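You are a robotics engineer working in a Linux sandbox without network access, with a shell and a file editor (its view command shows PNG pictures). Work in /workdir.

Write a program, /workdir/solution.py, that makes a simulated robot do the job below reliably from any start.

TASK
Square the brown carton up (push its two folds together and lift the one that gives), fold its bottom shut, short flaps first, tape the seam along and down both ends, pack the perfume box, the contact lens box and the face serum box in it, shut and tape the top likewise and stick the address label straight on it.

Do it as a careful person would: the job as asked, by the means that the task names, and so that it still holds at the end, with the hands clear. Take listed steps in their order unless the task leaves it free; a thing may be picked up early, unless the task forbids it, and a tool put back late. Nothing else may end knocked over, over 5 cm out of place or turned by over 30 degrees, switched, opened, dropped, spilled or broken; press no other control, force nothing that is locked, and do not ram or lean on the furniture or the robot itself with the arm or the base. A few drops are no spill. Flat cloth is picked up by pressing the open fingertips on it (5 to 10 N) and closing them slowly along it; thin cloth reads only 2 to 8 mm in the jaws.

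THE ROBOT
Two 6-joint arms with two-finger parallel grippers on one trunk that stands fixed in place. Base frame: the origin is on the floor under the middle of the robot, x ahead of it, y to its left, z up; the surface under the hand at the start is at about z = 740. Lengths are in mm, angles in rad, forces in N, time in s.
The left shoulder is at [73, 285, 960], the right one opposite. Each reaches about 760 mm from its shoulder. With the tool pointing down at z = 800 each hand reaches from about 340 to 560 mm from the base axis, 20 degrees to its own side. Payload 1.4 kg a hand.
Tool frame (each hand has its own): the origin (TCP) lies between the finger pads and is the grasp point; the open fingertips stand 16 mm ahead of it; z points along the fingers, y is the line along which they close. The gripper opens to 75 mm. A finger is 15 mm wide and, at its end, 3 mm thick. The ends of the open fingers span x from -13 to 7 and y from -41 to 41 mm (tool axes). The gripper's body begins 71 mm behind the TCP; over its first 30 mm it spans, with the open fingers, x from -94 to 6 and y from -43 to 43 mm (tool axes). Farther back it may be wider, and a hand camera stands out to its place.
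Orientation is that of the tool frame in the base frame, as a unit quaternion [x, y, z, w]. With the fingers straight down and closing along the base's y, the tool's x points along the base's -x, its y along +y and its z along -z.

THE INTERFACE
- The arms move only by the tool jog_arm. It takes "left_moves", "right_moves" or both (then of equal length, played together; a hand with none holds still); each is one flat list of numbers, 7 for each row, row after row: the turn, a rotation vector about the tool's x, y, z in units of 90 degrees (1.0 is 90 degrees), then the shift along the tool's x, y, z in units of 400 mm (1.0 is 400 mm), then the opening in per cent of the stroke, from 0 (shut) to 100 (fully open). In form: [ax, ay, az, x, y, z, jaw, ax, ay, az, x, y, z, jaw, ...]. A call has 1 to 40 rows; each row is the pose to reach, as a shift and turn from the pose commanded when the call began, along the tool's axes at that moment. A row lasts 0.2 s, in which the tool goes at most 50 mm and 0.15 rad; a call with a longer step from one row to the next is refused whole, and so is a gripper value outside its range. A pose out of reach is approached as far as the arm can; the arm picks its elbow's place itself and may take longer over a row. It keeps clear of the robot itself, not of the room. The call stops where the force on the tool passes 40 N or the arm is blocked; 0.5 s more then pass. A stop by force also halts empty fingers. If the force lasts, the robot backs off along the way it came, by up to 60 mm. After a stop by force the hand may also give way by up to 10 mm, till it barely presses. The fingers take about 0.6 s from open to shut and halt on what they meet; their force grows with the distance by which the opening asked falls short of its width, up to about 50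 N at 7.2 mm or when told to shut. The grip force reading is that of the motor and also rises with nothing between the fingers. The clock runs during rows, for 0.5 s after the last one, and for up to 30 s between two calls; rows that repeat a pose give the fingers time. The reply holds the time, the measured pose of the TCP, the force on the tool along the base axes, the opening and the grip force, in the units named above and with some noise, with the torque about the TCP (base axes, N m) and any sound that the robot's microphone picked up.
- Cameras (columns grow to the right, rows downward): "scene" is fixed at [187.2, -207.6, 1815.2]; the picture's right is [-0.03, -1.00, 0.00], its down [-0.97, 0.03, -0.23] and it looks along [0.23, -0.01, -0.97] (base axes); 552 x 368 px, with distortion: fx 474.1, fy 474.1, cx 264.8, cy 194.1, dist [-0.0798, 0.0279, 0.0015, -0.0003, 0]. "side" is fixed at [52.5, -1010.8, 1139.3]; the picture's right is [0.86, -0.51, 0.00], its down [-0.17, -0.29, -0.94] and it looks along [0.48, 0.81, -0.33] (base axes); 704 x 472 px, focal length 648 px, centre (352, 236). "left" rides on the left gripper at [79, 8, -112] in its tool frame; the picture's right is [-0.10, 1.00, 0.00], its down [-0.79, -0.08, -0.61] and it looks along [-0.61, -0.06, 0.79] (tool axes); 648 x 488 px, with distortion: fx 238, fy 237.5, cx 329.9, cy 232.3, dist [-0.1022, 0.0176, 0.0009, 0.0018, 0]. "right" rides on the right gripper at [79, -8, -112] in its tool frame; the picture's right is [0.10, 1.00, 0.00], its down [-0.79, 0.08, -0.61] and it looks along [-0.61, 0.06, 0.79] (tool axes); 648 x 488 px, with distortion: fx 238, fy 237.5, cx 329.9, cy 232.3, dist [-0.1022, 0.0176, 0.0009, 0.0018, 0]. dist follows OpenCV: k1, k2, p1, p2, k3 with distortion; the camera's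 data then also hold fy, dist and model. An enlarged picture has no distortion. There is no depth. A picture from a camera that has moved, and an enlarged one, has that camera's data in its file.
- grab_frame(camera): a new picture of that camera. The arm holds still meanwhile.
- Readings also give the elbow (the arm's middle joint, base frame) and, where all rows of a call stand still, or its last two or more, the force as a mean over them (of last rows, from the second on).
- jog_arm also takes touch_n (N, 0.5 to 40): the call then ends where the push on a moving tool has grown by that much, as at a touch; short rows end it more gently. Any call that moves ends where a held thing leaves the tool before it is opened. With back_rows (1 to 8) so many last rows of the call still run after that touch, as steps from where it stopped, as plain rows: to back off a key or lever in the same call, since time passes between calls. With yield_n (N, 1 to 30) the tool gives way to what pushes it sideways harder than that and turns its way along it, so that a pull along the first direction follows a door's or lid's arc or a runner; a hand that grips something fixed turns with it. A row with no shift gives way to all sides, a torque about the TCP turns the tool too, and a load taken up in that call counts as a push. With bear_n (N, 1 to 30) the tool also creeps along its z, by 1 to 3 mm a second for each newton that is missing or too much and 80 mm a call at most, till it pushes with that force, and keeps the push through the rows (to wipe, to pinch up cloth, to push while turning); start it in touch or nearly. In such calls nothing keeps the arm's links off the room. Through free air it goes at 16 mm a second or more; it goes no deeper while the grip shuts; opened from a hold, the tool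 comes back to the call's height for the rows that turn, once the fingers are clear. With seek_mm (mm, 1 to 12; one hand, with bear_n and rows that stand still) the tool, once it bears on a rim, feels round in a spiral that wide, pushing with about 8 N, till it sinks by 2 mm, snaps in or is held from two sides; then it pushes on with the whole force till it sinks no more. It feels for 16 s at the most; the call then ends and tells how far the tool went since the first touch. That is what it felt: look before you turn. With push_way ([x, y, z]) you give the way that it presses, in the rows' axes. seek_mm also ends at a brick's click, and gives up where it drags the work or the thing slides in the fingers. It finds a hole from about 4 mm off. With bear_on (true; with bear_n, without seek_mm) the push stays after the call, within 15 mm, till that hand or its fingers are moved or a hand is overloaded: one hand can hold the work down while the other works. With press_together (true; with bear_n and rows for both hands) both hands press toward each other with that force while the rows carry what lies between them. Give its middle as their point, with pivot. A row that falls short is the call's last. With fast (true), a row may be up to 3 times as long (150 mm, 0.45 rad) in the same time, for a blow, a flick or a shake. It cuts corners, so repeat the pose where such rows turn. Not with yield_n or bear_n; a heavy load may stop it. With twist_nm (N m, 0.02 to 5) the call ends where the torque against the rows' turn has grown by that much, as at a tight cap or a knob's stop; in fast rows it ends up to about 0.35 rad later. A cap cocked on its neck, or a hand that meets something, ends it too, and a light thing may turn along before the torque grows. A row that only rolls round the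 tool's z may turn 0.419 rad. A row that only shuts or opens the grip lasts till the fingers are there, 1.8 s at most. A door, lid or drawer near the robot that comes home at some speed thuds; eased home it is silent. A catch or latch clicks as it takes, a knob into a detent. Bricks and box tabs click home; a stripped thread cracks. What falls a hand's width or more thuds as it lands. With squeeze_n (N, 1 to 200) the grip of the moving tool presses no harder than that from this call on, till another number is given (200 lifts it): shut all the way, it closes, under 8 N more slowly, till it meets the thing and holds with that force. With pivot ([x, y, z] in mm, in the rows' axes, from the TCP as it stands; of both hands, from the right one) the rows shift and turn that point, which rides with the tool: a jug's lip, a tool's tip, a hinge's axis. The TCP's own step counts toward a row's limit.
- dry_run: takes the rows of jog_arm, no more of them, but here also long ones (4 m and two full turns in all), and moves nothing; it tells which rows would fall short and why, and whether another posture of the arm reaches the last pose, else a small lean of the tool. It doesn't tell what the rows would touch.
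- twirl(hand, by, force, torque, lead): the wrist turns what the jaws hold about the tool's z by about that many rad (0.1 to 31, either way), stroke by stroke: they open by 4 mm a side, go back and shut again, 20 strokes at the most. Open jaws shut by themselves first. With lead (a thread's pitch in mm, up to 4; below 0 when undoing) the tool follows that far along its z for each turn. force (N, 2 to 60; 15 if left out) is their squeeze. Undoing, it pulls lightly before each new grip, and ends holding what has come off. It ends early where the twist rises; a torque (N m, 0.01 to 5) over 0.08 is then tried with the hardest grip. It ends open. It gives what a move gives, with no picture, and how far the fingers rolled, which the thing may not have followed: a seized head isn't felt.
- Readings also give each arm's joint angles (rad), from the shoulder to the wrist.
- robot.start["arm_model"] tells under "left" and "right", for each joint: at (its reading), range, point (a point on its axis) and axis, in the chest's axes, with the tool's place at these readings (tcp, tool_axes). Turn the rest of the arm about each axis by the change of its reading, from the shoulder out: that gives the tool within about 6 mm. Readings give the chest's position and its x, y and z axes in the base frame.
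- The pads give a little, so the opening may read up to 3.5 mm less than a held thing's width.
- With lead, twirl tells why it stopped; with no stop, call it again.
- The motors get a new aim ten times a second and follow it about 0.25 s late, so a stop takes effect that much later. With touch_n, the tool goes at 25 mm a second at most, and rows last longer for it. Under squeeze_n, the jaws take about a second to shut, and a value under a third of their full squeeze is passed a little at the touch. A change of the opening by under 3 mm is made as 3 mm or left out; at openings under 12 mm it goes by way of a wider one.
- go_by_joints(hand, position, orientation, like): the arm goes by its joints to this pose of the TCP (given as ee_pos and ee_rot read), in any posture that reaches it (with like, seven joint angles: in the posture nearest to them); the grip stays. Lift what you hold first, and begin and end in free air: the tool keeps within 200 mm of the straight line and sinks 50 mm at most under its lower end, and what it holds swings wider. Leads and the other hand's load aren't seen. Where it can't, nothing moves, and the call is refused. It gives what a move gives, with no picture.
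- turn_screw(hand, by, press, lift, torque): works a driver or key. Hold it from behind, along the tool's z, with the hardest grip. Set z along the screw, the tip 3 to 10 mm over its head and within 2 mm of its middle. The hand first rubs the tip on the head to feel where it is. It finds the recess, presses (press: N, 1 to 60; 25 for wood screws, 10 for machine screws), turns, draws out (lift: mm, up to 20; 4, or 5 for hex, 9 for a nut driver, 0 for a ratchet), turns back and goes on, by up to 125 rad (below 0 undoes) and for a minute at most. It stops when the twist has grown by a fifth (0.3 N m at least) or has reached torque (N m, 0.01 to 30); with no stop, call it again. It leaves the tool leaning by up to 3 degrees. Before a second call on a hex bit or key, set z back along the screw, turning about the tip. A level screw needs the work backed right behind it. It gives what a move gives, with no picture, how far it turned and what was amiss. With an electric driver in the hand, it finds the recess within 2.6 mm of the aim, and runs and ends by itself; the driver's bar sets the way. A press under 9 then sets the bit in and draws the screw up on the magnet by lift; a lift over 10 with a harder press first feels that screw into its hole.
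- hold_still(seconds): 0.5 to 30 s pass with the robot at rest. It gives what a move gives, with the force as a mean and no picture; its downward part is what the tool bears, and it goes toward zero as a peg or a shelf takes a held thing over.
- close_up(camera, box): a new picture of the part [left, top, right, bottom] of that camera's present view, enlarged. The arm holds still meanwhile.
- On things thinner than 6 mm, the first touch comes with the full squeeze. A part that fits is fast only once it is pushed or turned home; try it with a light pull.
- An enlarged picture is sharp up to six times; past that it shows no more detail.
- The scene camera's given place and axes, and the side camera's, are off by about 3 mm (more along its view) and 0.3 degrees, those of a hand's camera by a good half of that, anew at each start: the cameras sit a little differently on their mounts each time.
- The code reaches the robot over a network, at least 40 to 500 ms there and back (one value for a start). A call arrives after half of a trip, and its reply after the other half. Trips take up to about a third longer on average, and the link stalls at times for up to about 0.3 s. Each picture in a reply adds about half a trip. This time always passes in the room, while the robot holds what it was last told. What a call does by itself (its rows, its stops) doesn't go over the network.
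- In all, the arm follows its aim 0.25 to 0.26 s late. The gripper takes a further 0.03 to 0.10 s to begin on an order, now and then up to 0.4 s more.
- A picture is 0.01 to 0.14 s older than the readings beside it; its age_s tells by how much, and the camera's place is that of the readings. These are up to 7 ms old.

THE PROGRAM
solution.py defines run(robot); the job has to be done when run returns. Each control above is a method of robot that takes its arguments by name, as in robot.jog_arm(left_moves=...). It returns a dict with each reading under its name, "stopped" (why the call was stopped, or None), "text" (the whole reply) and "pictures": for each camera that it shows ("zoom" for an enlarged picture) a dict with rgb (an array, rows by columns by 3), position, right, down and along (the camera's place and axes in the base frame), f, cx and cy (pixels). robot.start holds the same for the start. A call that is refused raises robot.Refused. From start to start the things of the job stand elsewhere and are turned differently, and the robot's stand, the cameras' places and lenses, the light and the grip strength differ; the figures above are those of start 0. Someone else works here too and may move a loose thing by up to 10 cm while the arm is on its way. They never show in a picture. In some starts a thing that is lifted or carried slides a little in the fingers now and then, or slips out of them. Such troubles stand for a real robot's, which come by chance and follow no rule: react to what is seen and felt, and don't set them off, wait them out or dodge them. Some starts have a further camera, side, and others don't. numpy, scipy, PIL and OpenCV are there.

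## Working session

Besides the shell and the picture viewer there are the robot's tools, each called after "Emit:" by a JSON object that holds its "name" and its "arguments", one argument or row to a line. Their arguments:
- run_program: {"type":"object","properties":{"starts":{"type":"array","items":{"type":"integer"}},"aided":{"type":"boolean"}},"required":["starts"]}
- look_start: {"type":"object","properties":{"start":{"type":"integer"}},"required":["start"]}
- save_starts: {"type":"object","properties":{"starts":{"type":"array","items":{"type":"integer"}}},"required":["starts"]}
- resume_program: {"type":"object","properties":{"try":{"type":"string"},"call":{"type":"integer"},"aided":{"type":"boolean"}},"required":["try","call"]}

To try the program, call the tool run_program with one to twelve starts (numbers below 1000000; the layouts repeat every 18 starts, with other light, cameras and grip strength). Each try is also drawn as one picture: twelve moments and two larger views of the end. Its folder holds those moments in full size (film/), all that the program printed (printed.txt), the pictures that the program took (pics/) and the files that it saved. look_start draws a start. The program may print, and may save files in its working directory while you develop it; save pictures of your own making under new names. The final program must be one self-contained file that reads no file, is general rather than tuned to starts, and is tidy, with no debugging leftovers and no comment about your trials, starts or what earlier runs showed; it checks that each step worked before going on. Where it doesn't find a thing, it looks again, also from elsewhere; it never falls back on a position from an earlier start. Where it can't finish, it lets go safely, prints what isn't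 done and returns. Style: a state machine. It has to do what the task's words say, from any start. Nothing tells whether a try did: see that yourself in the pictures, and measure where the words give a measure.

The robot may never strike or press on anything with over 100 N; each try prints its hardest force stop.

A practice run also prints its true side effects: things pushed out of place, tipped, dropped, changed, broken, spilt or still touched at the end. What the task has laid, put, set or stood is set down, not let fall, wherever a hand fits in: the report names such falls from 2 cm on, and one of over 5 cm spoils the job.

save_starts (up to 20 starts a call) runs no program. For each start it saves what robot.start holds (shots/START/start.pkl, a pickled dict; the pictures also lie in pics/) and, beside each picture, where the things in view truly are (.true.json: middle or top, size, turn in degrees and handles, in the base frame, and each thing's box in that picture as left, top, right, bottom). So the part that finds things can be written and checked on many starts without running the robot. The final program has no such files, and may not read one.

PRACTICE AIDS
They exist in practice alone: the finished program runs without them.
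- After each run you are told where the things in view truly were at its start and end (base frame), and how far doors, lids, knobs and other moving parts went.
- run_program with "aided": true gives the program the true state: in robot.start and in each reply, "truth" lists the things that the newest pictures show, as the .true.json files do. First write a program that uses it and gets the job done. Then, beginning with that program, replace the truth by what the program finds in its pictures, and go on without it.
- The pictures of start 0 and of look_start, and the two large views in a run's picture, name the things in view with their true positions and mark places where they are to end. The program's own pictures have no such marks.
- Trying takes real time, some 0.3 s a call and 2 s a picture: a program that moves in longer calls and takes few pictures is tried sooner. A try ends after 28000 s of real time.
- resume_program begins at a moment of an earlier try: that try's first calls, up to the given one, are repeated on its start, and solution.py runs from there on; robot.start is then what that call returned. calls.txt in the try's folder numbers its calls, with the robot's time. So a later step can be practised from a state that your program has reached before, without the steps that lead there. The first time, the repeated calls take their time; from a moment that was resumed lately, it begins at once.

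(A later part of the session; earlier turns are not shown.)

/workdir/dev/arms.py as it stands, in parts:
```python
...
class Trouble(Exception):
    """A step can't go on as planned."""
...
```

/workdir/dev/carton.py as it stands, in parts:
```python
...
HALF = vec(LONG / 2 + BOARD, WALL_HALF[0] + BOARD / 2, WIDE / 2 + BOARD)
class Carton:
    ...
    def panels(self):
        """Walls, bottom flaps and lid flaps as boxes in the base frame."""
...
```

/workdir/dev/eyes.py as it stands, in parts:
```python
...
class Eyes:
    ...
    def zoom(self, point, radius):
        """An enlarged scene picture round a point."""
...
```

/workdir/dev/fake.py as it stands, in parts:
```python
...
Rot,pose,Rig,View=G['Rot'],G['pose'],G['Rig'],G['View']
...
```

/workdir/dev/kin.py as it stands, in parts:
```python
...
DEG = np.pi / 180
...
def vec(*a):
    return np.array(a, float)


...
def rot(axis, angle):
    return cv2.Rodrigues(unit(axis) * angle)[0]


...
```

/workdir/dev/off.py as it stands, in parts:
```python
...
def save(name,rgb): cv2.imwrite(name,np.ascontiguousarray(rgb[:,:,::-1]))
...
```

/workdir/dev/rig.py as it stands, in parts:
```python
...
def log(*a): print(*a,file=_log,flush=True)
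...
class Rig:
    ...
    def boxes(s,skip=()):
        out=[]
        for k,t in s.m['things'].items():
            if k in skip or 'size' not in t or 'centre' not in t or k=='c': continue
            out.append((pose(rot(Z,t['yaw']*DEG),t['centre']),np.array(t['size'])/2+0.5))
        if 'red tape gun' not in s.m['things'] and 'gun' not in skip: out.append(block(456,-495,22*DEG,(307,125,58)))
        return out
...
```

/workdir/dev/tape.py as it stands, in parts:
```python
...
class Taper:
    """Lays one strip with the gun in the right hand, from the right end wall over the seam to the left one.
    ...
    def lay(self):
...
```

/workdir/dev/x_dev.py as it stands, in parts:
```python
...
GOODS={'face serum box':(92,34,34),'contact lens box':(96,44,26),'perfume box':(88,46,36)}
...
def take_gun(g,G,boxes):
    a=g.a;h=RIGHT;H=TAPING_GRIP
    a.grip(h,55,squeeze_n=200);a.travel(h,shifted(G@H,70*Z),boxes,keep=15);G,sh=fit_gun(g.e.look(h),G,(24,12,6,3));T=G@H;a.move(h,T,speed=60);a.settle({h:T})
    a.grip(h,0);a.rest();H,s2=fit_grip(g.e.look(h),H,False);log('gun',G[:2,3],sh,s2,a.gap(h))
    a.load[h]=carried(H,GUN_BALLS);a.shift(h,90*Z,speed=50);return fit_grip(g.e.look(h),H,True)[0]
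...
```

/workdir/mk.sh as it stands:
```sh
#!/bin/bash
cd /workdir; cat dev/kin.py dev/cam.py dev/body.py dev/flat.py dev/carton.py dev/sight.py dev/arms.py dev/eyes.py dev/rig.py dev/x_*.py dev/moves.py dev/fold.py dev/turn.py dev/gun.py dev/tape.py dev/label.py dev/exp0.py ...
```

```bash
cd /workdir && cat dev/gun.py dev/tape.py dev/x_dev.py dev/label.py
```

```text
# ---------------------------------------------------------------- the tape gun

# The gun's frame: origin on the table under its middle as it lies on its side, x toward its nose, z along the roll's axis.
ROLL, ROLLER, BLADE, GUN_WEIGHT = vec(36, 7, 54), vec(142, -52, 28), vec(131, -27, 28), (vec(30, 0, 26), 4.0)
HANDLE, CORE = (vec(-92, -20, 29), vec(63, 10.5, 13.5)), 36.2
GUN_BALLS = np.array([(36 + 30 * np.cos(a), 7 + 30 * np.sin(a), z, 24) for a in np.arange(8) * np.pi / 4 for z in (20, 38)]
                     + [(x, -20, 29, 15) for x in (-140, -115, -90, -65, -40)] + [(100, -22, z, 14) for z in (12, 42)], float)
TAPING_GRIP = pose(frame(vec(np.sin(17 * DEG), 0, -np.cos(17 * DEG)), X), (-60, -20, 27))


def guess_gun(view):
    red, amber = view.mask(RED), view.mask(AMBER)
    parts = [(red, disc(36, 7, 34), 0.4), (red, oblong(-145, -40, -28, -12), 0.4), (amber, disc(36, 7, 54), 0.4)]
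    G, value = Plan(view, TABLE + 45, 3.0, (200, -900), (850, -150)).match(parts, np.arange(-90, 91, 5) * DEG)
    return G if value > 0.6 else None


def fit_gun(view, G, reaches=(14, 7, 4)):
    """The pose of the gun that lies on the table, and the share of its edges that were found."""
    edges = joined_edges(ring_edges(ROLL, CORE), box_edges(*HANDLE, apply(inv(G), view.T[:3, 3])))
    x, share, _ = fit_edges(view, edges, view.tint(RED), lambda x: inv(slid(G, x)) @ view.T, (1, 1, 0.01), reaches, 0.08)
    return slid(G, x), share


def fit_grip(view, grip, lifted):
    """The tool's pose in the frame of the gun that it holds, and the share of the roll's core that was found.

    On the table the gun lies level; once lifted it may turn and slide between the pads.
    """
    free = np.eye(6)[[3, 4, 1 if lifted else 5]] * vec(0, 0.01, 0, 1, 1, 1)
    x, share, _ = fit_edges(view, ring_edges(ROLL, CORE), view.tint(RED), lambda x: nudged(grip, x @ free) @ view.mount,
                            np.ones(3), (24, 12, 6, 3), 0.12)
    return nudged(grip, x @ free), share

# ---------------------------------------------------------------- taping

PAST_END, TAIL, HEELED = HALF[0] + 12, 50.0, 60.0


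def gun_at(K, s, u, beta):
    """The gun with its roller s to the left of the carton's middle and u over its top, tilted by beta from hanging."""
    nose = -Z * np.cos(beta * DEG) - K.left * np.sin(beta * DEG)
    return placed(frame(-K.far, nose), K.middle + s * K.left + (HALF[1] + u) * Z, ROLLER)


def straddle_posture(arms, K, boxes):
    """The open left hand astride the seam; at(height)."""

    def at(lean, up):
        return placed(leaning(K.left, lean, K.left), K.middle + 60 * K.left + (WALL_HALF[0] + BOARD / 2 + up) * Z, (5, 0, 16))

    return choose(arms, LEFT, at, (35, 45, 25), lambda at: [(at(up), boxes, []) for up in (70, 0)], 75, 12)


def pin_posture(arms, K, grip, boxes):
    """The left fingertips on the far flap, out of the gun's way; at(height)."""
    sweep = np.vstack([arms.balls(RIGHT, gun_at(K, *stop) @ grip, 22) for stop in
                       ((0, 12, 0), (50, 12, 10), (100, 5, 30), (125, 10, 46), (120, -55, 50), (125, -55, 15))])

    def at(option, up):
        s, lean, way, spin = option
        away = K.left * np.cos(way * DEG) + K.far * np.sin(way * DEG)
        return placed(leaning(away, lean, away) @ rot(Z, spin * DEG), K.middle + s * K.left + 56 * K.far + (HALF[1] + up) * Z, (3, 0, 16))

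    options = choices((20, 0, 40), (45, 38), (45, 60, 75), (-45, -70, -90))
    return choose(arms, LEFT, at, options, lambda at: [(at(up), boxes, []) for up in (30, -12)], 0, 20, sweep)


def taping_spare(arms, K, boxes):
    """The least room that the hands have in taping a carton that stands there."""
    held, arms.load[RIGHT] = arms.load[RIGHT], carried(TAPING_GRIP, GUN_BALLS)
    stops = ((-160, -45, -30), (-PAST_END, -TAIL, -30), (-PAST_END, 25, -15), (-60, 12, -6), (0, 12, 0), (45, 12, 10), (95, 12, 30),
             (PAST_END + 10, 15, 50), (PAST_END - 25, -TAIL, HEELED), (PAST_END, -TAIL, 26), (HALF[0] + 45, 60, 15))
    steps = [(gun_at(K, *stop) @ TAPING_GRIP, boxes, []) for stop in stops]
    spare = [score(arms, RIGHT, steps, 22, None, 20, -np.inf) - 8]
    if spare[0] > -10:
        spare += [straddle_posture(arms, K, boxes).spare - 6, pin_posture(arms, K, TAPING_GRIP, boxes).spare - 10]
    arms.load[RIGHT] = held
    return min(spare)


def carried(grip, balls):
    """A thing's balls in the frame of the tool that holds it."""
    return np.column_stack([apply(inv(grip), balls[:, :3]), balls[:, 3]])


class Taper:
    """Lays one strip with the gun in the right hand, from the right end wall over the seam to the left one.

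    A stop of the roller is (s, u, beta, along, up): its place as in gun_at, and its push in newtons.
    """

    AIR, WALL, TOP = (), (0, 1), (0, 2)

    def __init__(self, arms, eyes, K, grip, boxes):
        self.arms, self.eyes, self.K, self.grip, self.boxes = arms, eyes, K, grip, boxes
        self.axes = np.column_stack([K.far, K.left, Z])
        self.bias = np.zeros(6)

    def watch_grip(self):
        grip, share = fit_grip(self.eyes.look(RIGHT), self.grip, True)
        if share > 0.25:
            self.grip = grip
        note("grip", difference(TAPING_GRIP, grip) / vec(DEG, DEG, DEG, 1, 1, 1), share)

    def aim(self, s, u, beta, along=0, up=0):
        pushes = (GUN_WEIGHT[0], GUN_WEIGHT[1] * Z), (ROLLER, along * self.K.left + up * Z)
        T = self.arms.exerting(RIGHT, gun_at(self.K, s, u, beta) @ self.grip, *[(apply(inv(self.grip), p), f) for p, f in pushes])
        return self.arms.forward(RIGHT, self.arms.solve(RIGHT, T)[0] + self.bias)

    def lead(self, stop, touch=AIR, speed=30):
        """Takes the roller to a stop and tells where it got to. The miss is made up for from then on, but for the ways it is held in."""
        arms = self.arms
        if arms.move(RIGHT, self.aim(*stop), speed=speed):
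            raise Trouble("the tape gun met something")
        self.watch_grip()
        G = arms.at(RIGHT) @ inv(self.grip)
        where = (apply(G, ROLLER) - self.K.middle) @ self.axes - HALF[1] * Z
        held = self.axes[:, touch] @ (where - vec(0, *stop[:2]))[list(touch)]
        goal = shifted(gun_at(self.K, *stop[:3]), held) @ self.grip
        self.bias += 0.7 * (arms.solve(RIGHT, goal)[0] - arms.solve(RIGHT, arms.at(RIGHT))[0])
        note("roller", np.round(stop), where, np.arctan2(-G[:3, 0] @ self.K.left, -G[2, 0]) / DEG, (G[:3, 2] @ self.axes)[1:] / DEG,
             arms.felt(RIGHT, apply(inv(self.grip), ROLLER), (apply(inv(self.grip), GUN_WEIGHT[0]), 4 * Z)) @ self.axes)
        return where

    def reach(self, stop, there):
        for _ in range(4):
            if there(self.lead(stop)):
                return
        raise Trouble("the roller didn't get round the corner")

    def flatten(self):
        arms = self.arms
        at = need(straddle_posture(arms, self.K, self.boxes), "hold the flaps down")
        arms.grip(LEFT, STROKE, squeeze_n=200)
        arms.travel(LEFT, at(75), self.boxes + self.K.panels(), keep=10)
        for up, gap in ((40, 75), (28, 72), (18, 62), (9, 50), (3, 40), (0, 36)):
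            arms.jaw[LEFT] = gap / STROKE * 100
            arms.press_through({LEFT: [at(up)]})
        arms.move(LEFT, arms.exerting(LEFT, arms.aim(LEFT), (TIP, -5 * Z)), speed=40)
        note("flat", arms.miss(LEFT, at(0)) @ self.axes, arms.felt(LEFT, TIP) @ self.axes)
        self.K.flaps[self.K.upper][:] = np.pi / 2
        return at

    def stick(self):
        """Presses the tape's end on the right wall and rolls up it; the tape is heard once it holds."""
        for push in (6, 8, 10):
            self.lead((-PAST_END - 22, -TAIL, -30), speed=60)
            self.lead((-PAST_END - 10, -TAIL, -30), speed=60)
            self.arms.heard = ""
            self.lead((-PAST_END, -TAIL, -30, push, 0.5), self.WALL)
            self.lead((-PAST_END, -8, -22, push - 1, 1.5), self.WALL)
            if "rip" in self.arms.heard:
                return
        raise Trouble("the tape didn't stick to the end wall")

    def pin(self):
        """Moves the left hand out of the seam's way, and holds the carton down with it."""
        arms = self.arms
        at = need(pin_posture(arms, self.K, self.grip, self.boxes), "hold the carton down")
        arms.grip(LEFT, 0)
        arms.travel(LEFT, at(30), self.boxes + self.K.panels(), keep=10)
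        arms.move(LEFT, at(2), speed=50)
        before = arms.miss(LEFT, at(0))
        arms.move(LEFT, arms.exerting(LEFT, at(0), (TIP, -9 * Z)), speed=40)
        sway = (arms.miss(LEFT, at(0)) - before) @ self.K.far
        note("pin", before @ self.axes, arms.miss(LEFT, at(0)) @ self.axes, arms.felt(LEFT, TIP) @ self.axes)
        if abs(sway) > 6 and self.K.upper == BOTTOM:
            self.K.T = shifted(self.K.T, sway * self.K.far)
        return at

    def cut(self):
        """Tips the gun till its blade bites."""
        self.arms.heard = ""
        for beta in (48, 40, 32, 24):
            blade = gun_at(self.K, 0, 0, beta)[:3, :3] @ (BLADE - ROLLER) @ self.K.left
            self.lead((HALF[0] + max(12, -blade), -TAIL, beta, -3, -1.5), self.WALL, 40)
            if "snap" in self.arms.heard:
                return

    def lay(self):
        arms = self.arms
        arms.travel(RIGHT, self.aim(-160, -45, -30), self.boxes + self.K.panels(), keep=20)
        astride = self.flatten()
        self.watch_grip()
        self.stick()
        self.reach((-PAST_END, 20, -15, 0, 1), lambda where: where[2] > 15)
        self.reach((-102, 18, -12, 1, 0.5), lambda where: where[1] > -106 and where[2] > 11)
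        for s in (-95, -65, -30, 0):
            self.lead((s, 12, s / 10, 1, -7), self.TOP, 35)
        arms.move(LEFT, shifted(astride(45), 15 * self.K.left), speed=60)
        pin = self.pin()
        for s, beta in ((35, 8), (65, 18), (92, 30)):
            self.lead((s, 12, beta, 1, -7), self.TOP, 35)
        self.lead((100, 13, 36, 1, 0), self.TOP, 35)
        self.reach((PAST_END + 6, 13, 50, 1.5, 0), lambda where: where[1] > PAST_END + 2)
        self.reach((PAST_END + 6, -3, HEELED, 0.5, -1), lambda where: where[2] < 0)
        for u in (-10, -30, -TAIL):
            self.lead((PAST_END, u, HEELED, -4.5, -1.5), self.WALL)
        self.cut()
        self.lead((HALF[0] + 55, -TAIL, 30))
        self.lead((HALF[0] + 55, 60, 20), speed=60)
        arms.travel(RIGHT, self.aim(-100, 60, -10), self.boxes + self.K.panels(), keep=20)
        arms.move(LEFT, pin(30), speed=50)
def standing(x,y,yaw,up,xsign=-1):
    ux=rot(Z,yaw*DEG+1e-9)@(xsign*Y);K=Carton(pose(np.column_stack([ux,up*Z,np.cross(ux,up*Z)]),(x,y,0)))
    if up>0: K.flaps[BOTTOM][:]=90*DEG
    return K.set_down()
GOODS={'face serum box':(92,34,34),'contact lens box':(96,44,26),'perfume box':(88,46,36)}
def watch(g,h,point,sights,boxes,ds=(220,180,260,300),off=.3):
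    a=g.a
    for sight,d,yaw in choices(sights,ds,sorted(range(-180,180,15),key=abs)):
        T=pose(frame(sight,rot(Z,yaw*DEG)@-Y)@rot(X,-off),point-unit(sight)*d)@inv(g.e.mount[h])
        if a.solve(h,T)[1]>0.1 and a.room(h,T,boxes,a.balls(OTHER[h]))>25:
            try: return a.travel(h,T,boxes,keep=10,jaws={h:100})
            except Trouble as x: log(x)
    log('no view')
def take_gun(g,G,boxes):
    a=g.a;h=RIGHT;H=TAPING_GRIP
    a.grip(h,55,squeeze_n=200);a.travel(h,shifted(G@H,70*Z),boxes,keep=15);G,sh=fit_gun(g.e.look(h),G,(24,12,6,3));T=G@H;a.move(h,T,speed=60);a.settle({h:T})
    a.grip(h,0);a.rest();H,s2=fit_grip(g.e.look(h),H,False);log('gun',G[:2,3],sh,s2,a.gap(h))
    a.load[h]=carried(H,GUN_BALLS);a.shift(h,90*Z,speed=50);return fit_grip(g.e.look(h),H,True)[0]
def put_gun(g,G,boxes):
    a=g.a;h=RIGHT;H=TAPING_GRIP;T=G@H;w=(apply(inv(H),(30,0,26)),4*Z)
    a.travel(h,a.exerting(h,shifted(T,50*Z),w),boxes,keep=15);a.move(h,a.exerting(h,shifted(T,6*Z),w),speed=60);a.move(h,T,speed=20)
    a.grip(h,50);a.load[h]=None;a.move(h,shifted(T,70*Z),speed=60)
def snap(s,tag,h):
    r=s.r.grab_frame(camera=h);keep(r['pictures'][h]['rgb'],tag)
    pickle.dump(dict(pic=r['pictures'][h],truth=r.get('truth'),tools={h:(s.a.at(h),s.a.gap(h),s.a.load[h]) for h in HANDS},mount=s.e.mount,K=s.m.get('K') and (s.m['K'].T,s.m['K'].skew,s.m['K'].flaps)),open(f'h{_k[0]:03d}_{tag}.pkl','wb'))
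Rig.snap=snap

# ---------------------------------------------------------------- the address label

# The label's frame: origin in its middle, x along it away from the end that is pinched, z up.
LABEL_HALF, LABEL_LEVEL, BITE = vec(50, 30), 815.0, 14.0


def pinching_label(L, pitch, flip, back=0, up=0):
    """The fingers over and under the label's end, pointing down by pitch."""
    R = frame(L[:3, 0] * np.cos(pitch * DEG) - Z * np.sin(pitch * DEG), flip * L[:3, 1])
    return placed(R, apply(L, (BITE - LABEL_HALF[0] - back, 0, up)))


def label_place(K, hand):
    """Where the label belongs: along the seam, on the near flap, its pinched end toward the hand."""
    return pose(frame(Z, -SIDE[hand] * K.left), K.middle - 36 * K.far + HALF[1] * Z)


def laying_way(L, pitch, flip):
    """The pinch's way down, on which the drooping end touches first and then stays."""
    return [pinching_label(L, pitch, flip, reach - 86, up) for reach, up in
            ((59, 90), (59, 62), (69, 48), (77, 34), (82, 20), (84, 10), (84, 5))]


def smoothing_posture(arms, L, hand, K, boxes, others, span):
    """Fingertips on the label; at(x, height)."""
    own = SIDE[hand] * K.left

    def at(option, x, up=0):
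        lean, pitch, flip = option
        R = rot(K.left, -pitch * DEG) @ leaning(own, lean, flip * own)
        return placed(R, apply(L, (x, 0, up)), (5 if flip > 0 else -8, 0, 16))

    return choose(arms, hand, at, choices((35, 25, 45, 15), (0,), (1, -1)),
                  lambda at: [(at(x, up), boxes, []) for x in span for up in (30, 0)], 40, 12, others)
```

```bash
cd /workdir && ls runs/064_start8/pics | grep png | tr '\n' ' ' | cut -c1-900; echo; sed -n '778,790p' runs/064_start8/calls.txt | cut -c1-200; python3 - <<'E'
from PIL import Image
import glob
fs=sorted(glob.glob('runs/064_start8/pics/*right.png'))
print(len(fs))
sel=fs[8:14]
W=Image.new('RGB',(1500,752))
for i,f in enumerate(sel):
    W.paste(Image.open(f).resize((500,376)),(i%3*500,i//3*376));print(f)
W.save('/tmp/b.png')
E
```

```text
827_right.png 833_right.png 835_right.png 846_right.png 848_right.png 850_right.png 852_right.png 854_right.png 856_right.png 858_right.png 860_right.png 862_right.png 865_right.png 867_right.png 874_right.png 876_right.png 878_right.png 880_right.png 882_right.png 884_right.png 886_right.png 888_right.png 890_right.png 892_right.png 894_right.png 896_right.png 898_right.png 909_zoom.png 910_zoom.png 913_zoom.png 928_zoom.png 931_zoom.png 933_zoom.png 939_zoom.png 944_zoom.png 946_zoom.png 965_zoom.png 966_zoom.png 

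778 1129.7 s jog_arm
779 1129.8 s grab_frame
780 1131.9 s jog_arm
781 1132.0 s grab_frame
782 1134.6 s jog_arm
783 1134.7 s grab_frame
784 1137.2 s jog_arm
785 1137.3 s grab_frame
786 1139.8 s jog_arm
787 1140.9 s jog_arm
788 1143.8 s jog_arm
789 1145.2 s jog_arm
790 1147.5 s jog_arm
27
runs/064_start8/pics/856_right.png
runs/064_start8/pics/858_right.png
runs/064_start8/pics/860_right.png
runs/064_start8/pics/862_right.png
runs/064_start8/pics/865_right.png
runs/064_start8/pics/867_right.png
```

View /tmp/b.png

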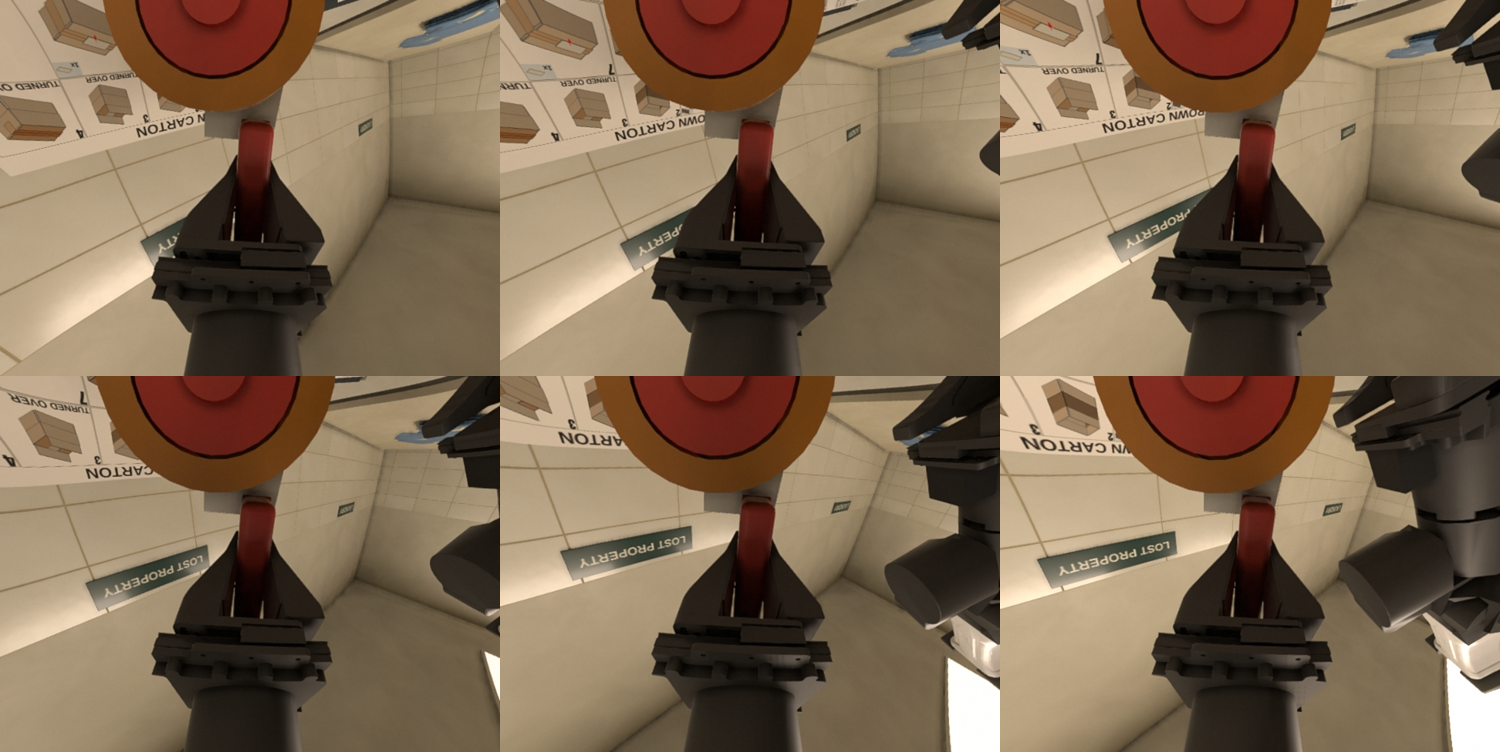

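```bash
cd /workdir; cat dev/rig.py | sed -n 1,137p
```

```text
import pickle, time, os, glob
np.set_printoptions(precision=1,suppress=True,linewidth=200)
import sys,types
_m=types.ModuleType("sol");sys.modules["sol"]=_m
for _c in(View,Carton): setattr(_m,_c.__name__,_c);_c.__module__="sol"
_log=open('log.txt','w')
def log(*a): print(*a,file=_log,flush=True)
def note(*a): log('  .',*[np.round(x,1) if isinstance(x,(float,np.floating)) else x for x in a])
class Spy:
    """counts calls, keeps the truth, logs unusual reply text"""
    def __init__(s,r): s.r=r;s.n=0;s.start=r.start;s.truth=r.start.get('truth',[]);s.Refused=r.Refused;s.t=0
    def __getattr__(s,k):
        def f(**kw):
            s.n+=1
            r=getattr(s.r,k)(**kw)
            if r.get('truth'): s.truth=r['truth']
            s.t=r.get('time',s.t)
            if k in('jog_arm','hold_still'): s.last={k:v for k,v in r.items() if k not in('pictures','truth')}
            if k in('jog_arm','hold_still','go_by_joints'):
                for l in r['text'].split('\n'):
                    if l.strip() and not l.startswith(('stops so far','left_','right_','time','chest','left joints','right joints')): log(f'   TEXT[{s.n}]',l[:230])
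            return r
        return f
_k=[0]
def keep(view,name):
    _k[0]+=1
    im=(view.rgb if hasattr(view,'rgb') else view)[:,:,::-1].copy();cv2.putText(im,name,(5,22),0,.7,(0,255,255),2)
    cv2.imwrite(f'v{_k[0]:03d}_{name}.png',im)
class Rig:
    def __init__(s,robot,resume=None):
        s.r=Spy(robot)
        if resume:
            d=pickle.load(open(glob.glob(f'/workdir/runs/{resume[0]}_*/{resume[1]}.ck')[0],'rb'))
            s.a=Arms.__new__(Arms);s.a.__dict__.update(d['a']);s.a.robot=s.r;s.a.heard=''
            s.e=Eyes.__new__(Eyes);s.e.__dict__.update(d['e']);s.e.robot=s.r;s.e.arms=s.a
            s.r.n,s.m=d['n'],d['m']
        else:
            s.a=Arms(s.r);s.e=Eyes(s.r,s.a);s.m={}
            if 'side' in robot.start['pictures']: s.m['side']=View(robot.start['pictures']['side'])
    def ck(s,name):
        s.a.rest()
        cut=lambda o:{k:v for k,v in o.__dict__.items() if k not in('robot','arms')}
        pickle.dump(dict(a=cut(s.a),e=cut(s.e),n=s.r.n,m=s.m),open(name+'.ck','wb'));print('CK',name,s.r.n);log('CK',name,s.r.n)
    def show(s,tag,hs=HANDS,F=None):
        for h in hs:
            M=s.a.at(h);C=s.a.aim(h);R=np.eye(3) if F is None else F[:3,:3]
            p=apply(M,TIP) if F is None else apply(inv(F)@M,TIP)
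            log(f"{tag} t={s.r.t} {h[0]} tip",p,'dp',(M[:3,3]-C[:3,3])@R,'dr',rotvec(M[:3,:3]@C[:3,:3].T)@R/DEG,'F',s.a.force(h)@R,'gap',s.a.gap(h))
    def joints(s,tag,h):
        a=s.a;q=solve(h,a.raw(h))[0];T,p,ax=chain(h,q);J=np.vstack([np.cross(ax,T[:3,3]-p).T/1000,ax.T])
        tau=J.T@np.r_[a.reading[h+'_wrist_force'],a.reading[h+'_torque']]
        log(tag,h[0],'dq',(q-solve(h,a.sent[h])[0])/DEG,'tau',np.round(tau*100).astype(int))
    def zoom(s,cam,at,r,name=None):
        if cam in HANDS:
            v=s.e.lens[cam];T=s.a.at(cam)@s.e.mount[cam]
        else:
            v=s.m['side'] if cam=='side' else s.e.lens[cam];T=v.T
        c=v.project(np.array(at,float),T);k=r*v.f[0]/np.linalg.norm(T[:3,3]-at);w,h=v.size
        b=[max(0,c[0]-k*1.5),max(0,c[1]-k),min(w,c[0]+k*1.5),min(h,c[1]+k)]
        if b[2]-b[0]<8 or b[3]-b[1]<8: b=[0,0,w,h]
        p=s.r.close_up(camera=cam,box=[int(x) for x in b])['pictures']['zoom']
        if name: keep(p['rgb'],name)
        return p
    def pic(s,cam,name=None):
        v=s.e.look(cam)
        if name: keep(v,name)
        return v
    def things(s): return {t['name'].replace('brown carton','c'):t for t in s.r.truth}
    def angles(s,tag='',cam='scene'):
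        if cam: s.r.grab_frame(camera=cam)
        T=s.things();c=T.get('c',{})
        log(tag,'carton',c.get('centre'),c.get('yaw'),c.get('tilt'),' '.join(sorted(f"{''.join(w[0] for w in k.split()[1:3])}={t['now']:.0f}" for k,t in T.items() if 'now' in t)))
        return T
    def setup(s):
        a,e=s.a,s.e
        boxes=[block(500,0,0,(700,1600,80))]
        for h in HANDS:
            try: a.travel(h,PARK[h],boxes)
            except Trouble as x: log(x);a.travel(OTHER[h],PARK[OTHER[h]],boxes);a.travel(h,PARK[h],boxes)
        v=e.look('scene');C=guess_flat(v);s.m['scene']=v
        C,sh=fit_flat(e.zoom(apply(C,(75,0,10)),190),C);log('flat',C[:3,3],sh)
        s.m['C']=C;s.m['things']=s.angles('',None);mid=apply(C,(75,0,10))
        for h in HANDS:
            sights=[]
            for T in e.viewpoints(h,mid,boxes):
                a.travel(h,T,boxes);v=e.look(h)
                seen,share,N=fit_camera(v,C)
                if share>0.3: sights.append((v.raw,seen,N));e.calibrate(h,sights)
            log(h,len(sights),e.calibrate(h,sights),a.fix[h][:6]/DEG,a.fix[h][6:])
            a.travel(h,PARK[h],boxes)
    def boxes(s,skip=()):
        out=[]
        for k,t in s.m['things'].items():
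            if k in skip or 'size' not in t or 'centre' not in t or k=='c': continue
            out.append((pose(rot(Z,t['yaw']*DEG),t['centre']),np.array(t['size'])/2+0.5))
        if 'red tape gun' not in s.m['things'] and 'gun' not in skip: out.append(block(456,-495,22*DEG,(307,125,58)))
        return out
    def carton(s,tag=None,cams=('scene','side'),expect=None):
        """true carton state from the aid"""
        T={}
        for c in cams: s.r.grab_frame(camera=c);T.update(s.things())
        s.seen=T
        K=s.m['K'].copy() if 'K' in s.m else Carton(np.eye(4))
        N=('front','right','back','left')
        th=[T[k]['now'] for k in('c left wall','c right wall') if k in T]+[180-T[k]['now'] for k in('c back wall',) if k in T]
        if th: K.skew=np.mean(th)*DEG
        names=['c']+[f'c {n} wall' for n in N[1:]];miss=[]
        for end,w in((BOTTOM,'bottom'),(LID,'top')):
            for i,n in enumerate(N):
                k=f'c {n} {w} flap';names.append(k)
                if k in T: K.flaps[end][i]=T[k]['now']*DEG
                else: miss.append(n[0]+w[0])
        P=[(b[0][:3,3],T[k]['centre']) for b,k in zip(K.copy(np.eye(4)).panels(),names) if k in T]
        A,B=(np.array(x,float) for x in zip(*P));R=Rot.align_vectors(B-B.mean(0),A-A.mean(0))[0].as_matrix()
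        K.T=pose(R,B.mean(0)-R@A.mean(0));err=np.abs(apply(K.T,A)-B).max();s.m['K']=K
        if tag is not None: log(f'{tag} t={s.r.t} at',K.T[:3,3],'x',np.round(R[:,0]*100).astype(int),'y',np.round(R[:,1]*100).astype(int),f'skew {K.skew/DEG:.0f} B',np.round(K.flaps[BOTTOM]/DEG).astype(int),'L',np.round(K.flaps[LID]/DEG).astype(int),f'e{err:.0f}',' '.join(miss))
        return K
    def sample(s,tag,hands=()):
        """scene zoom + truth for the perception data set"""
        K=s.carton(tag);lens=s.e.lens['scene'];p=K.middle+30*Z;m=lens.project(p);half=190*lens.f[0]/np.linalg.norm(lens.T[:3,3]-p)*vec(1.3,1)
        pics={'scene':s.r.close_up(camera='scene',box=[int(v) for v in np.r_[np.maximum(m-half,0),np.minimum(m+half,lens.size)]])['pictures']['zoom']}
        for h in hands: pics[h]=s.r.grab_frame(camera=h)['pictures'][h]
        _k[0]+=1;keep(pics['scene']['rgb'],tag)
        pickle.dump(dict(pics=pics,K=(K.T,K.skew,K.flaps),white=s.e.white,tools={h:(s.a.at(h),s.a.gap(h),s.a.load[h]) for h in HANDS},mount=s.e.mount),open(f's{_k[0]:03d}_{tag}.pkl','wb'))
        return K
    def see(s,K,tag,spread=(15,15,6,0,10,10,10,10)):
        S=s.e.sight(K.middle+30*Z);N,top=fit_carton(S,K,spread);keep(drawn(S.view,N,S),tag);s.m['K']=N
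        T=s.things();log(f'{tag} t={s.r.t}',describe(N),round(S.agreement(N),2),' TRUE',' '.join(sorted(f"{''.join(w[0] for w in k.split()[1:3])}={t['now']:.0f}" for k,t in T.items() if 'now' in t and ('top' in k)==(N.upper==LID))))
        return N
def describe(K): return f"{K.middle[0]:.1f} {K.middle[1]:.1f} {K.middle[2]:.0f} yaw {K.yaw:.1f} skew {K.skew/DEG:.0f} {np.round(K.flaps[K.upper]/DEG).astype(int)}"
def drawn(v,K,S=None):
    im=v.rgb.copy();T,half=(np.array(a) for a in zip(*K.panels()))
    clear,w=S.rims(T,half);pts=np.einsum("pij,pcj->pci", T[:, :3, :3], RIM * half[:, None]) + T[:, None, :3, 3]
    for p,c,k in zip(v.project(pts)[:,::2].reshape(-1,2),clear[:,::2].ravel(),w[:,::2].ravel()):
        if k>0: cv2.circle(im,(int(p[0]+.5),int(p[1]+.5)),1,(0,255,0) if c>.4 else (255,0,0),-1)
    return im
```

```bash
cd /workdir && ls -a runs/064_start8 | tr '\n' ' '; ls runs/064_start8/film | tr '\n' ' '; cat dev/eyes.py dev/body.py
```

```text
. .. calls.txt film film.png log.txt m.ck n.ck o.ck pics printed.txt q.ck solution.py v001_taped.png v002_side.png v003_left end.png v004_held.png v005_half.png v006_laid.png v007_pressed.png v008_opened.png v009_out.png v010_end.png v011_end.png 00_1075s.png 01_1075s.png 02_1132s.png 03_1132s.png 04_1132s.png 05_1193s.png 06_1193s.png 07_1256s.png 08_1256s.png 09_1256s.png 10_1297s.png 11_1297s.png 
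# ---------------------------------------------------------------- cameras and calibration

PARK = {LEFT: pose(down(72), (160, 600, 975)), RIGHT: pose(down(-72), (160, -600, 975))}
FIX_SPREAD = np.r_[np.full(6, 2.5 * DEG), 10, 10, 6]
MODEL_SPREAD = np.r_[np.full(3, 0.25 * DEG), np.full(3, 1.2)]


class Eyes:
    """Takes pictures and gives each its camera's true pose."""

    def __init__(self, robot, arms):
        self.robot, self.arms = robot, arms
        pictures = robot.start["pictures"]
        self.mount = {h: inv(arms.raw(h)) @ View(pictures[h]).T for h in HANDS}
        self.lens = {name: View(pictures[name]) for name in (*HANDS, "scene")}
        self.white = {}

    def look(self, camera):
        reply = self.robot.grab_frame(camera=camera)
        data = reply["pictures"][camera]
        if camera not in HANDS:
            view = View(data)
            self.white[camera] = view.white
            return view
        raw = View(data, white=np.ones(3)).T @ inv(self.mount[camera])
        view = View(data, self.arms.true(camera, raw) @ self.mount[camera])
        view.raw, view.mount = raw, self.mount[camera]
        view.hidden = own_hand(view, self.arms.gap(camera))
        return view

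    def zoom(self, point, radius):
        """An enlarged scene picture round a point."""
        lens = self.lens["scene"]
        middle = lens.project(point)
        half = radius * lens.f[0] / np.linalg.norm(lens.T[:3, 3] - point) * vec(1.3, 1)
        box = np.r_[np.maximum(middle - half, 0), np.minimum(middle + half, lens.size)]
        reply = self.robot.close_up(camera="scene", box=[int(v) for v in box])
        return View(reply["pictures"]["zoom"], white=self.white["scene"])

    def sight(self, point):
        """An enlarged picture for finding the carton in, but for what the arms hide."""
        view = self.zoom(point, 200)
        balls = []
        for hand in HANDS:
            _, joints, _ = chain(hand, self.arms.solve(hand, self.arms.at(hand))[0])
            balls += [self.arms.balls(hand), [np.r_[joints[1] + s * (joints[2] - joints[1]), 45] for s in np.linspace(0, 1, 6)]]
        return Sight(view, covered(view, np.vstack(balls)))

    def viewpoints(self, hand, middle, boxes, count=7):
        """Poses from which the hand's camera sees a point, unlike enough to tell all joint offsets apart."""
        arms, others = self.arms, self.arms.balls(OTHER[hand])
        choices = []
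        for _ in range(4000):
            R = down(*arms.random.uniform((-100, -40, -55), (100, 40, 55)))
            sight = R @ unit(vec(-0.33, 0, 1.0))
            T = placed(R, middle - sight * arms.random.uniform(250, 360), self.mount[hand][:3, 3])
            if sight[2] < -0.6 and 200 < T[0, 3] < 540 and arms.solve(hand, T)[1] > 0.15:
                if arms.room(hand, T, boxes, others) > 60:
                    choices.append((T, self.sensitivity(hand, T)))
            if len(choices) == 60:
                break
        known, chosen = np.eye(9), []
        for _ in range(min(count, len(choices))):
            T, J = choices.pop(int(np.argmax([np.linalg.slogdet(known + J.T @ J)[1] for _, J in choices])))
            known += J.T @ J
            chosen.append(T)
        return sorted(chosen, key=lambda T: arms.solve(hand, T)[0][5])

    def sensitivity(self, hand, T):
        base = self.arms.true(hand, T, np.zeros(9)) @ self.mount[hand]
        moved = [self.arms.true(hand, T, step) @ self.mount[hand] for step in np.diag(FIX_SPREAD) / 10]
        return np.array([difference(base, M) / MODEL_SPREAD for M in moved]).T * 10

    def calibrate(self, hand, sights):
        """Fits the arm's offsets to sights: (tool pose read, camera pose seen, that fit's normal matrix).

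        Returns each sight's misfit.
        """
        spreads = [np.linalg.inv(normal / 9 + 1e-6 * np.eye(6)) + np.diag(MODEL_SPREAD ** 2) for _, _, normal in sights]
        weights = [np.linalg.inv(np.linalg.cholesky(spread)) for spread in spreads]

        def misses(x):
            rows = [weight @ difference(seen, self.arms.true(hand, raw, x * FIX_SPREAD) @ self.mount[hand])
                    for (raw, seen, _), weight in zip(sights, weights)]
            return np.concatenate(rows + [x])

        fit = least_squares(misses, self.arms.fix[hand] / FIX_SPREAD, loss="soft_l1", f_scale=2.0)
        self.arms.fix[hand] = fit.x * FIX_SPREAD
        return np.linalg.norm(fit.fun[:-9].reshape(-1, 6), axis=1)


def difference(A, B):
    """The turn and shift that lead from A to B, in A's axes."""
    D = inv(A) @ B
    return np.r_[rotvec(D[:3, :3]), D[:3, 3]]

# ---------------------------------------------------------------- shapes and clearance

TABLE = 740.0
TIP = vec(0, 0, 16)
# Balls (x, y, z, radius) in the tool frame; a finger's y counts from its inner face.
FINGER = np.array([
    (3, 1.5, 14, 2), (-6, 1.5, 14, 2), (2, 3, 0, 4), (-10, 3, 4, 3), (-21, 3, -2, 3), (0, 6, -15, 6), (-17, 5, -16, 6),
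    (-34, 4, -16, 4), (-2, 9, -32, 8), (-22, 8, -33, 9), (-48, 5, -31, 5), (-3, 17, -50, 9), (-25, 12, -50, 11),
    (-48, 8, -49, 9), (-66, 5, -43, 6), (-82, 4, -50, 6), (-98, 3, -53, 6)], float)
PALM = np.array(
    [(x, y, -74, 13) for x in (-6, -31, -57, -83) for y in (-31, 0, 31)]
    + [(-44, 0, z, 31) for z in (-95, -118, -142, -166)] + [(-84, 0, -96, 16)]
    + [(x, 0, -122, 8) for x in (-5, 15, 35, 55)] + [(85, 0, -120, 23)], float)


def hand_balls(gap):
    one = FINGER + vec(0, gap / 2, 0, 0)
    return np.vstack([one, one * vec(1, -1, 1, 1), PALM])


def arm_balls(hand, q):
    _, p, axes = chain(hand, q)
    away = SIDE[hand] * axes[4]
    balls = [np.r_[p[4] + 46 * away, 34], np.r_[(p[3] + p[4]) / 2 + 30 * away, 32], np.r_[p[3], 42]]
    balls += [np.r_[p[2] + s * (p[3] - p[2]), 42] for s in (0, 0.2, 0.4, 0.6, 0.8)]
    return np.array(balls)


def balls_at(hand, T, gap, load=None):
    """The balls of hand, load and arm with the tool at T, in the base frame."""
    b = hand_balls(gap) if load is None else np.vstack([hand_balls(gap), load])
    return np.vstack([np.column_stack([apply(T, b[:, :3]), b[:, 3]]), arm_balls(hand, solve(hand, T)[0])])


def box_distance(T, half, balls):
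    d = np.abs((balls[:, :3] - T[:3, 3]) @ T[:3, :3]) - half
    return np.linalg.norm(np.maximum(d, 0), axis=1) + np.minimum(d.max(1), 0) - balls[:, 3]


def clearance(balls, boxes):
    return min([box_distance(T, half, balls).min() for T, half in boxes], default=999.0)


def ball_clearance(a, b):
    return (np.linalg.norm(a[:, None, :3] - b[None, :, :3], axis=2) - a[:, None, 3] - b[None, :, 3]).min()


def own_clearance(hand, T, balls):
    """How far the hand and wrist stay from their own upper arm."""
    _, p, _ = chain(hand, solve(hand, T)[0])
    return ball_clearance(balls[:-5], np.array([np.r_[p[1] + s * (p[2] - p[1]), 36] for s in (0, 0.2, 0.4, 0.6)]))


def block(x, y, yaw, size, foot=TABLE):
    """An upright box as (pose of its middle, half sizes)."""
    return pose(rot(Z, yaw), (x, y, foot + size[2] / 2)), np.array(size, float) / 2
```

```bash
cd /workdir && cat > dev/exp0.py <<'E'
def run(robot):
    g=Rig(robot,('057','i'));a=g.a;K=g.m['K']
    g.zoom('side',vec(750,-275,880),170,'leaf')
    G=pose(rot(Z,22*DEG),(457,-492,740));boxes=g.boxes(tuple(GOODS)+('gun',))
    H=take_gun(g,G,boxes+K.panels())
    class T2(Taper):
        def lead(s,stop,touch=(),speed=30):
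            w=Taper.lead(s,stop,touch,speed)
            if touch or stop[1]>0: g.zoom('side',K.middle+s.axes@w+(HALF[1]+5)*Z,50,'%d %d'%stop[:2])
            return w
        def pin(s): raise Trouble('end')
    try: T2(a,g.e,K,H,boxes).lay()
    except Trouble as x: log(x)
E
./mk.sh; python3 dev/fake.py 2>&1 | tail -2
```

```text
cpu 0.2 sim 50
```

Emit:
{"name": "resume_program", "arguments": {
  "try": "057_start8",
  "call": 743
}}

```text
start 8: the program ran to its end; ended at 1143 s after 53 calls; force stops 0; side effects: lp gun is still touched; picture: runs/065_start8/film.png
truly, at the start (base frame, mm): brown carton middle [340.0, -108.0, 742.0], turned -79.0 degrees; perfume box middle [357.0, 194.0, 758.0], turned 119.0 degrees; brown carton inside top [296.0, -117.0, 818.0], turned -79.0 degrees; contact lens box middle [272.0, 184.0, 753.0], turned 95.0 degrees; face serum box middle [526.0, 264.0, 757.0], turned -100.0 degrees; address label middle [535.0, 101.0, 815.0], turned -118.0 degrees; brown carton left wall middle [334.0, -79.0, 748.0], turned to 2.0 degrees (shut 90.0, open 0.0); brown carton left bottom flap middle [251.0, -96.0, 748.0], turned to 0.0 degrees (shut 90.0, open 0.0); brown carton front bottom flap middle [253.0, -126.0, 742.0], turned to 0.0 degrees (shut 90.0, open 0.0); brown carton left top flap middle [417.0, -62.0, 748.0], turned to 0.0 degrees (shut 90.0, open 0.0); brown carton back wall middle [370.0, -255.0, 751.0], turned to 178.0 degrees (shut 90.0, open 0.0); brown carton front top flap middle [427.0, -91.0, 742.0], turned to 0.0 degrees (shut 90.0, open 0.0); brown carton back bottom flap middle [283.0, -273.0, 751.0], turned to 0.0 degrees (shut 90.0, open 0.0); brown carton right wall middle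 [376.0, -285.0, 744.0], turned to 2.0 degrees (shut 90.0, open 0.0); brown carton right bottom flap middle [293.0, -302.0, 744.0], turned to -0.0 degrees (shut 90.0, open 0.0); brown carton back top flap middle [457.0, -238.0, 751.0], turned to 0.0 degrees (shut 90.0, open 0.0)
truly, at the end (base frame, mm): brown carton middle [434.0, -83.0, 792.0], turned -47.0 degrees; address label middle [535.0, 101.0, 815.0], turned -118.0 degrees; brown carton left top flap middle [332.0, -86.0, 838.0], turned to 92.4 degrees (shut 90.0, open 0.0); red tape gun middle [419.0, -167.0, 999.0], turned 26.0 degrees; brown carton front top flap middle [406.0, -109.0, 843.0], turned to 90.4 degrees (shut 90.0, open 0.0); brown carton back top flap middle [351.0, -164.0, 843.0], turned to 90.5 degrees (shut 90.0, open 0.0); brown carton left wall middle [306.0, -58.0, 792.0], turned to 88.8 degrees (shut 90.0, open 0.0); brown carton back wall middle [323.0, -190.0, 792.0], turned to 91.2 degrees (shut 90.0, open 0.0); brown carton right top flap middle [425.0, -187.0, 837.0], turned to 93.5 degrees (shut 90.0, open 0.0); brown carton back bottom flap middle [351.0, -164.0, 742.0], turned to 90.0 degrees (shut 90.0, open 0.0); brown carton right wall middle [451.0, -215.0, 792.0], turned to 88.8 degrees (shut 90.0, open 0.0); label feeder middle [564.0, 86.0, 777.0], turned -118.0 degrees; brown carton leaflet middle [750.0, -275.0, 873.0], turned -86.0 degrees
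truly, parts that move: brown carton left wall turns from 90 (shut) to 0 (open) degrees: 2 at the start, 2 to 88.8 on the way, 88.8 at the end; brown carton left bottom flap turns from 90 (shut) to 0 (open) degrees: 0 at the start, 0 to 0 on the way, 0 at the end; brown carton front bottom flap turns from 90 (shut) to 0 (open) degrees: 0 at the start, 0 to 90 on the way, 90 at the end; brown carton left top flap turns from 90 (shut) to 0 (open) degrees: 0 at the start, 0 to 92.4 on the way, 92.4 at the end; brown carton back wall turns from 90 (shut) to 0 (open) degrees: 178 at the start, 91.2 to 178 on the way, 91.2 at the end; brown carton front top flap turns from 90 (shut) to 0 (open) degrees: 0 at the start, 0 to 90.5 on the way, 90.4 at the end; brown carton back bottom flap turns from 90 (shut) to 0 (open) degrees: 0 at the start, 0 to 90 on the way, 90 at the end; brown carton right wall turns from 90 (shut) to 0 (open) degrees: 2 at the start, 2 to 88.8 on the way, 88.8 at the end
```

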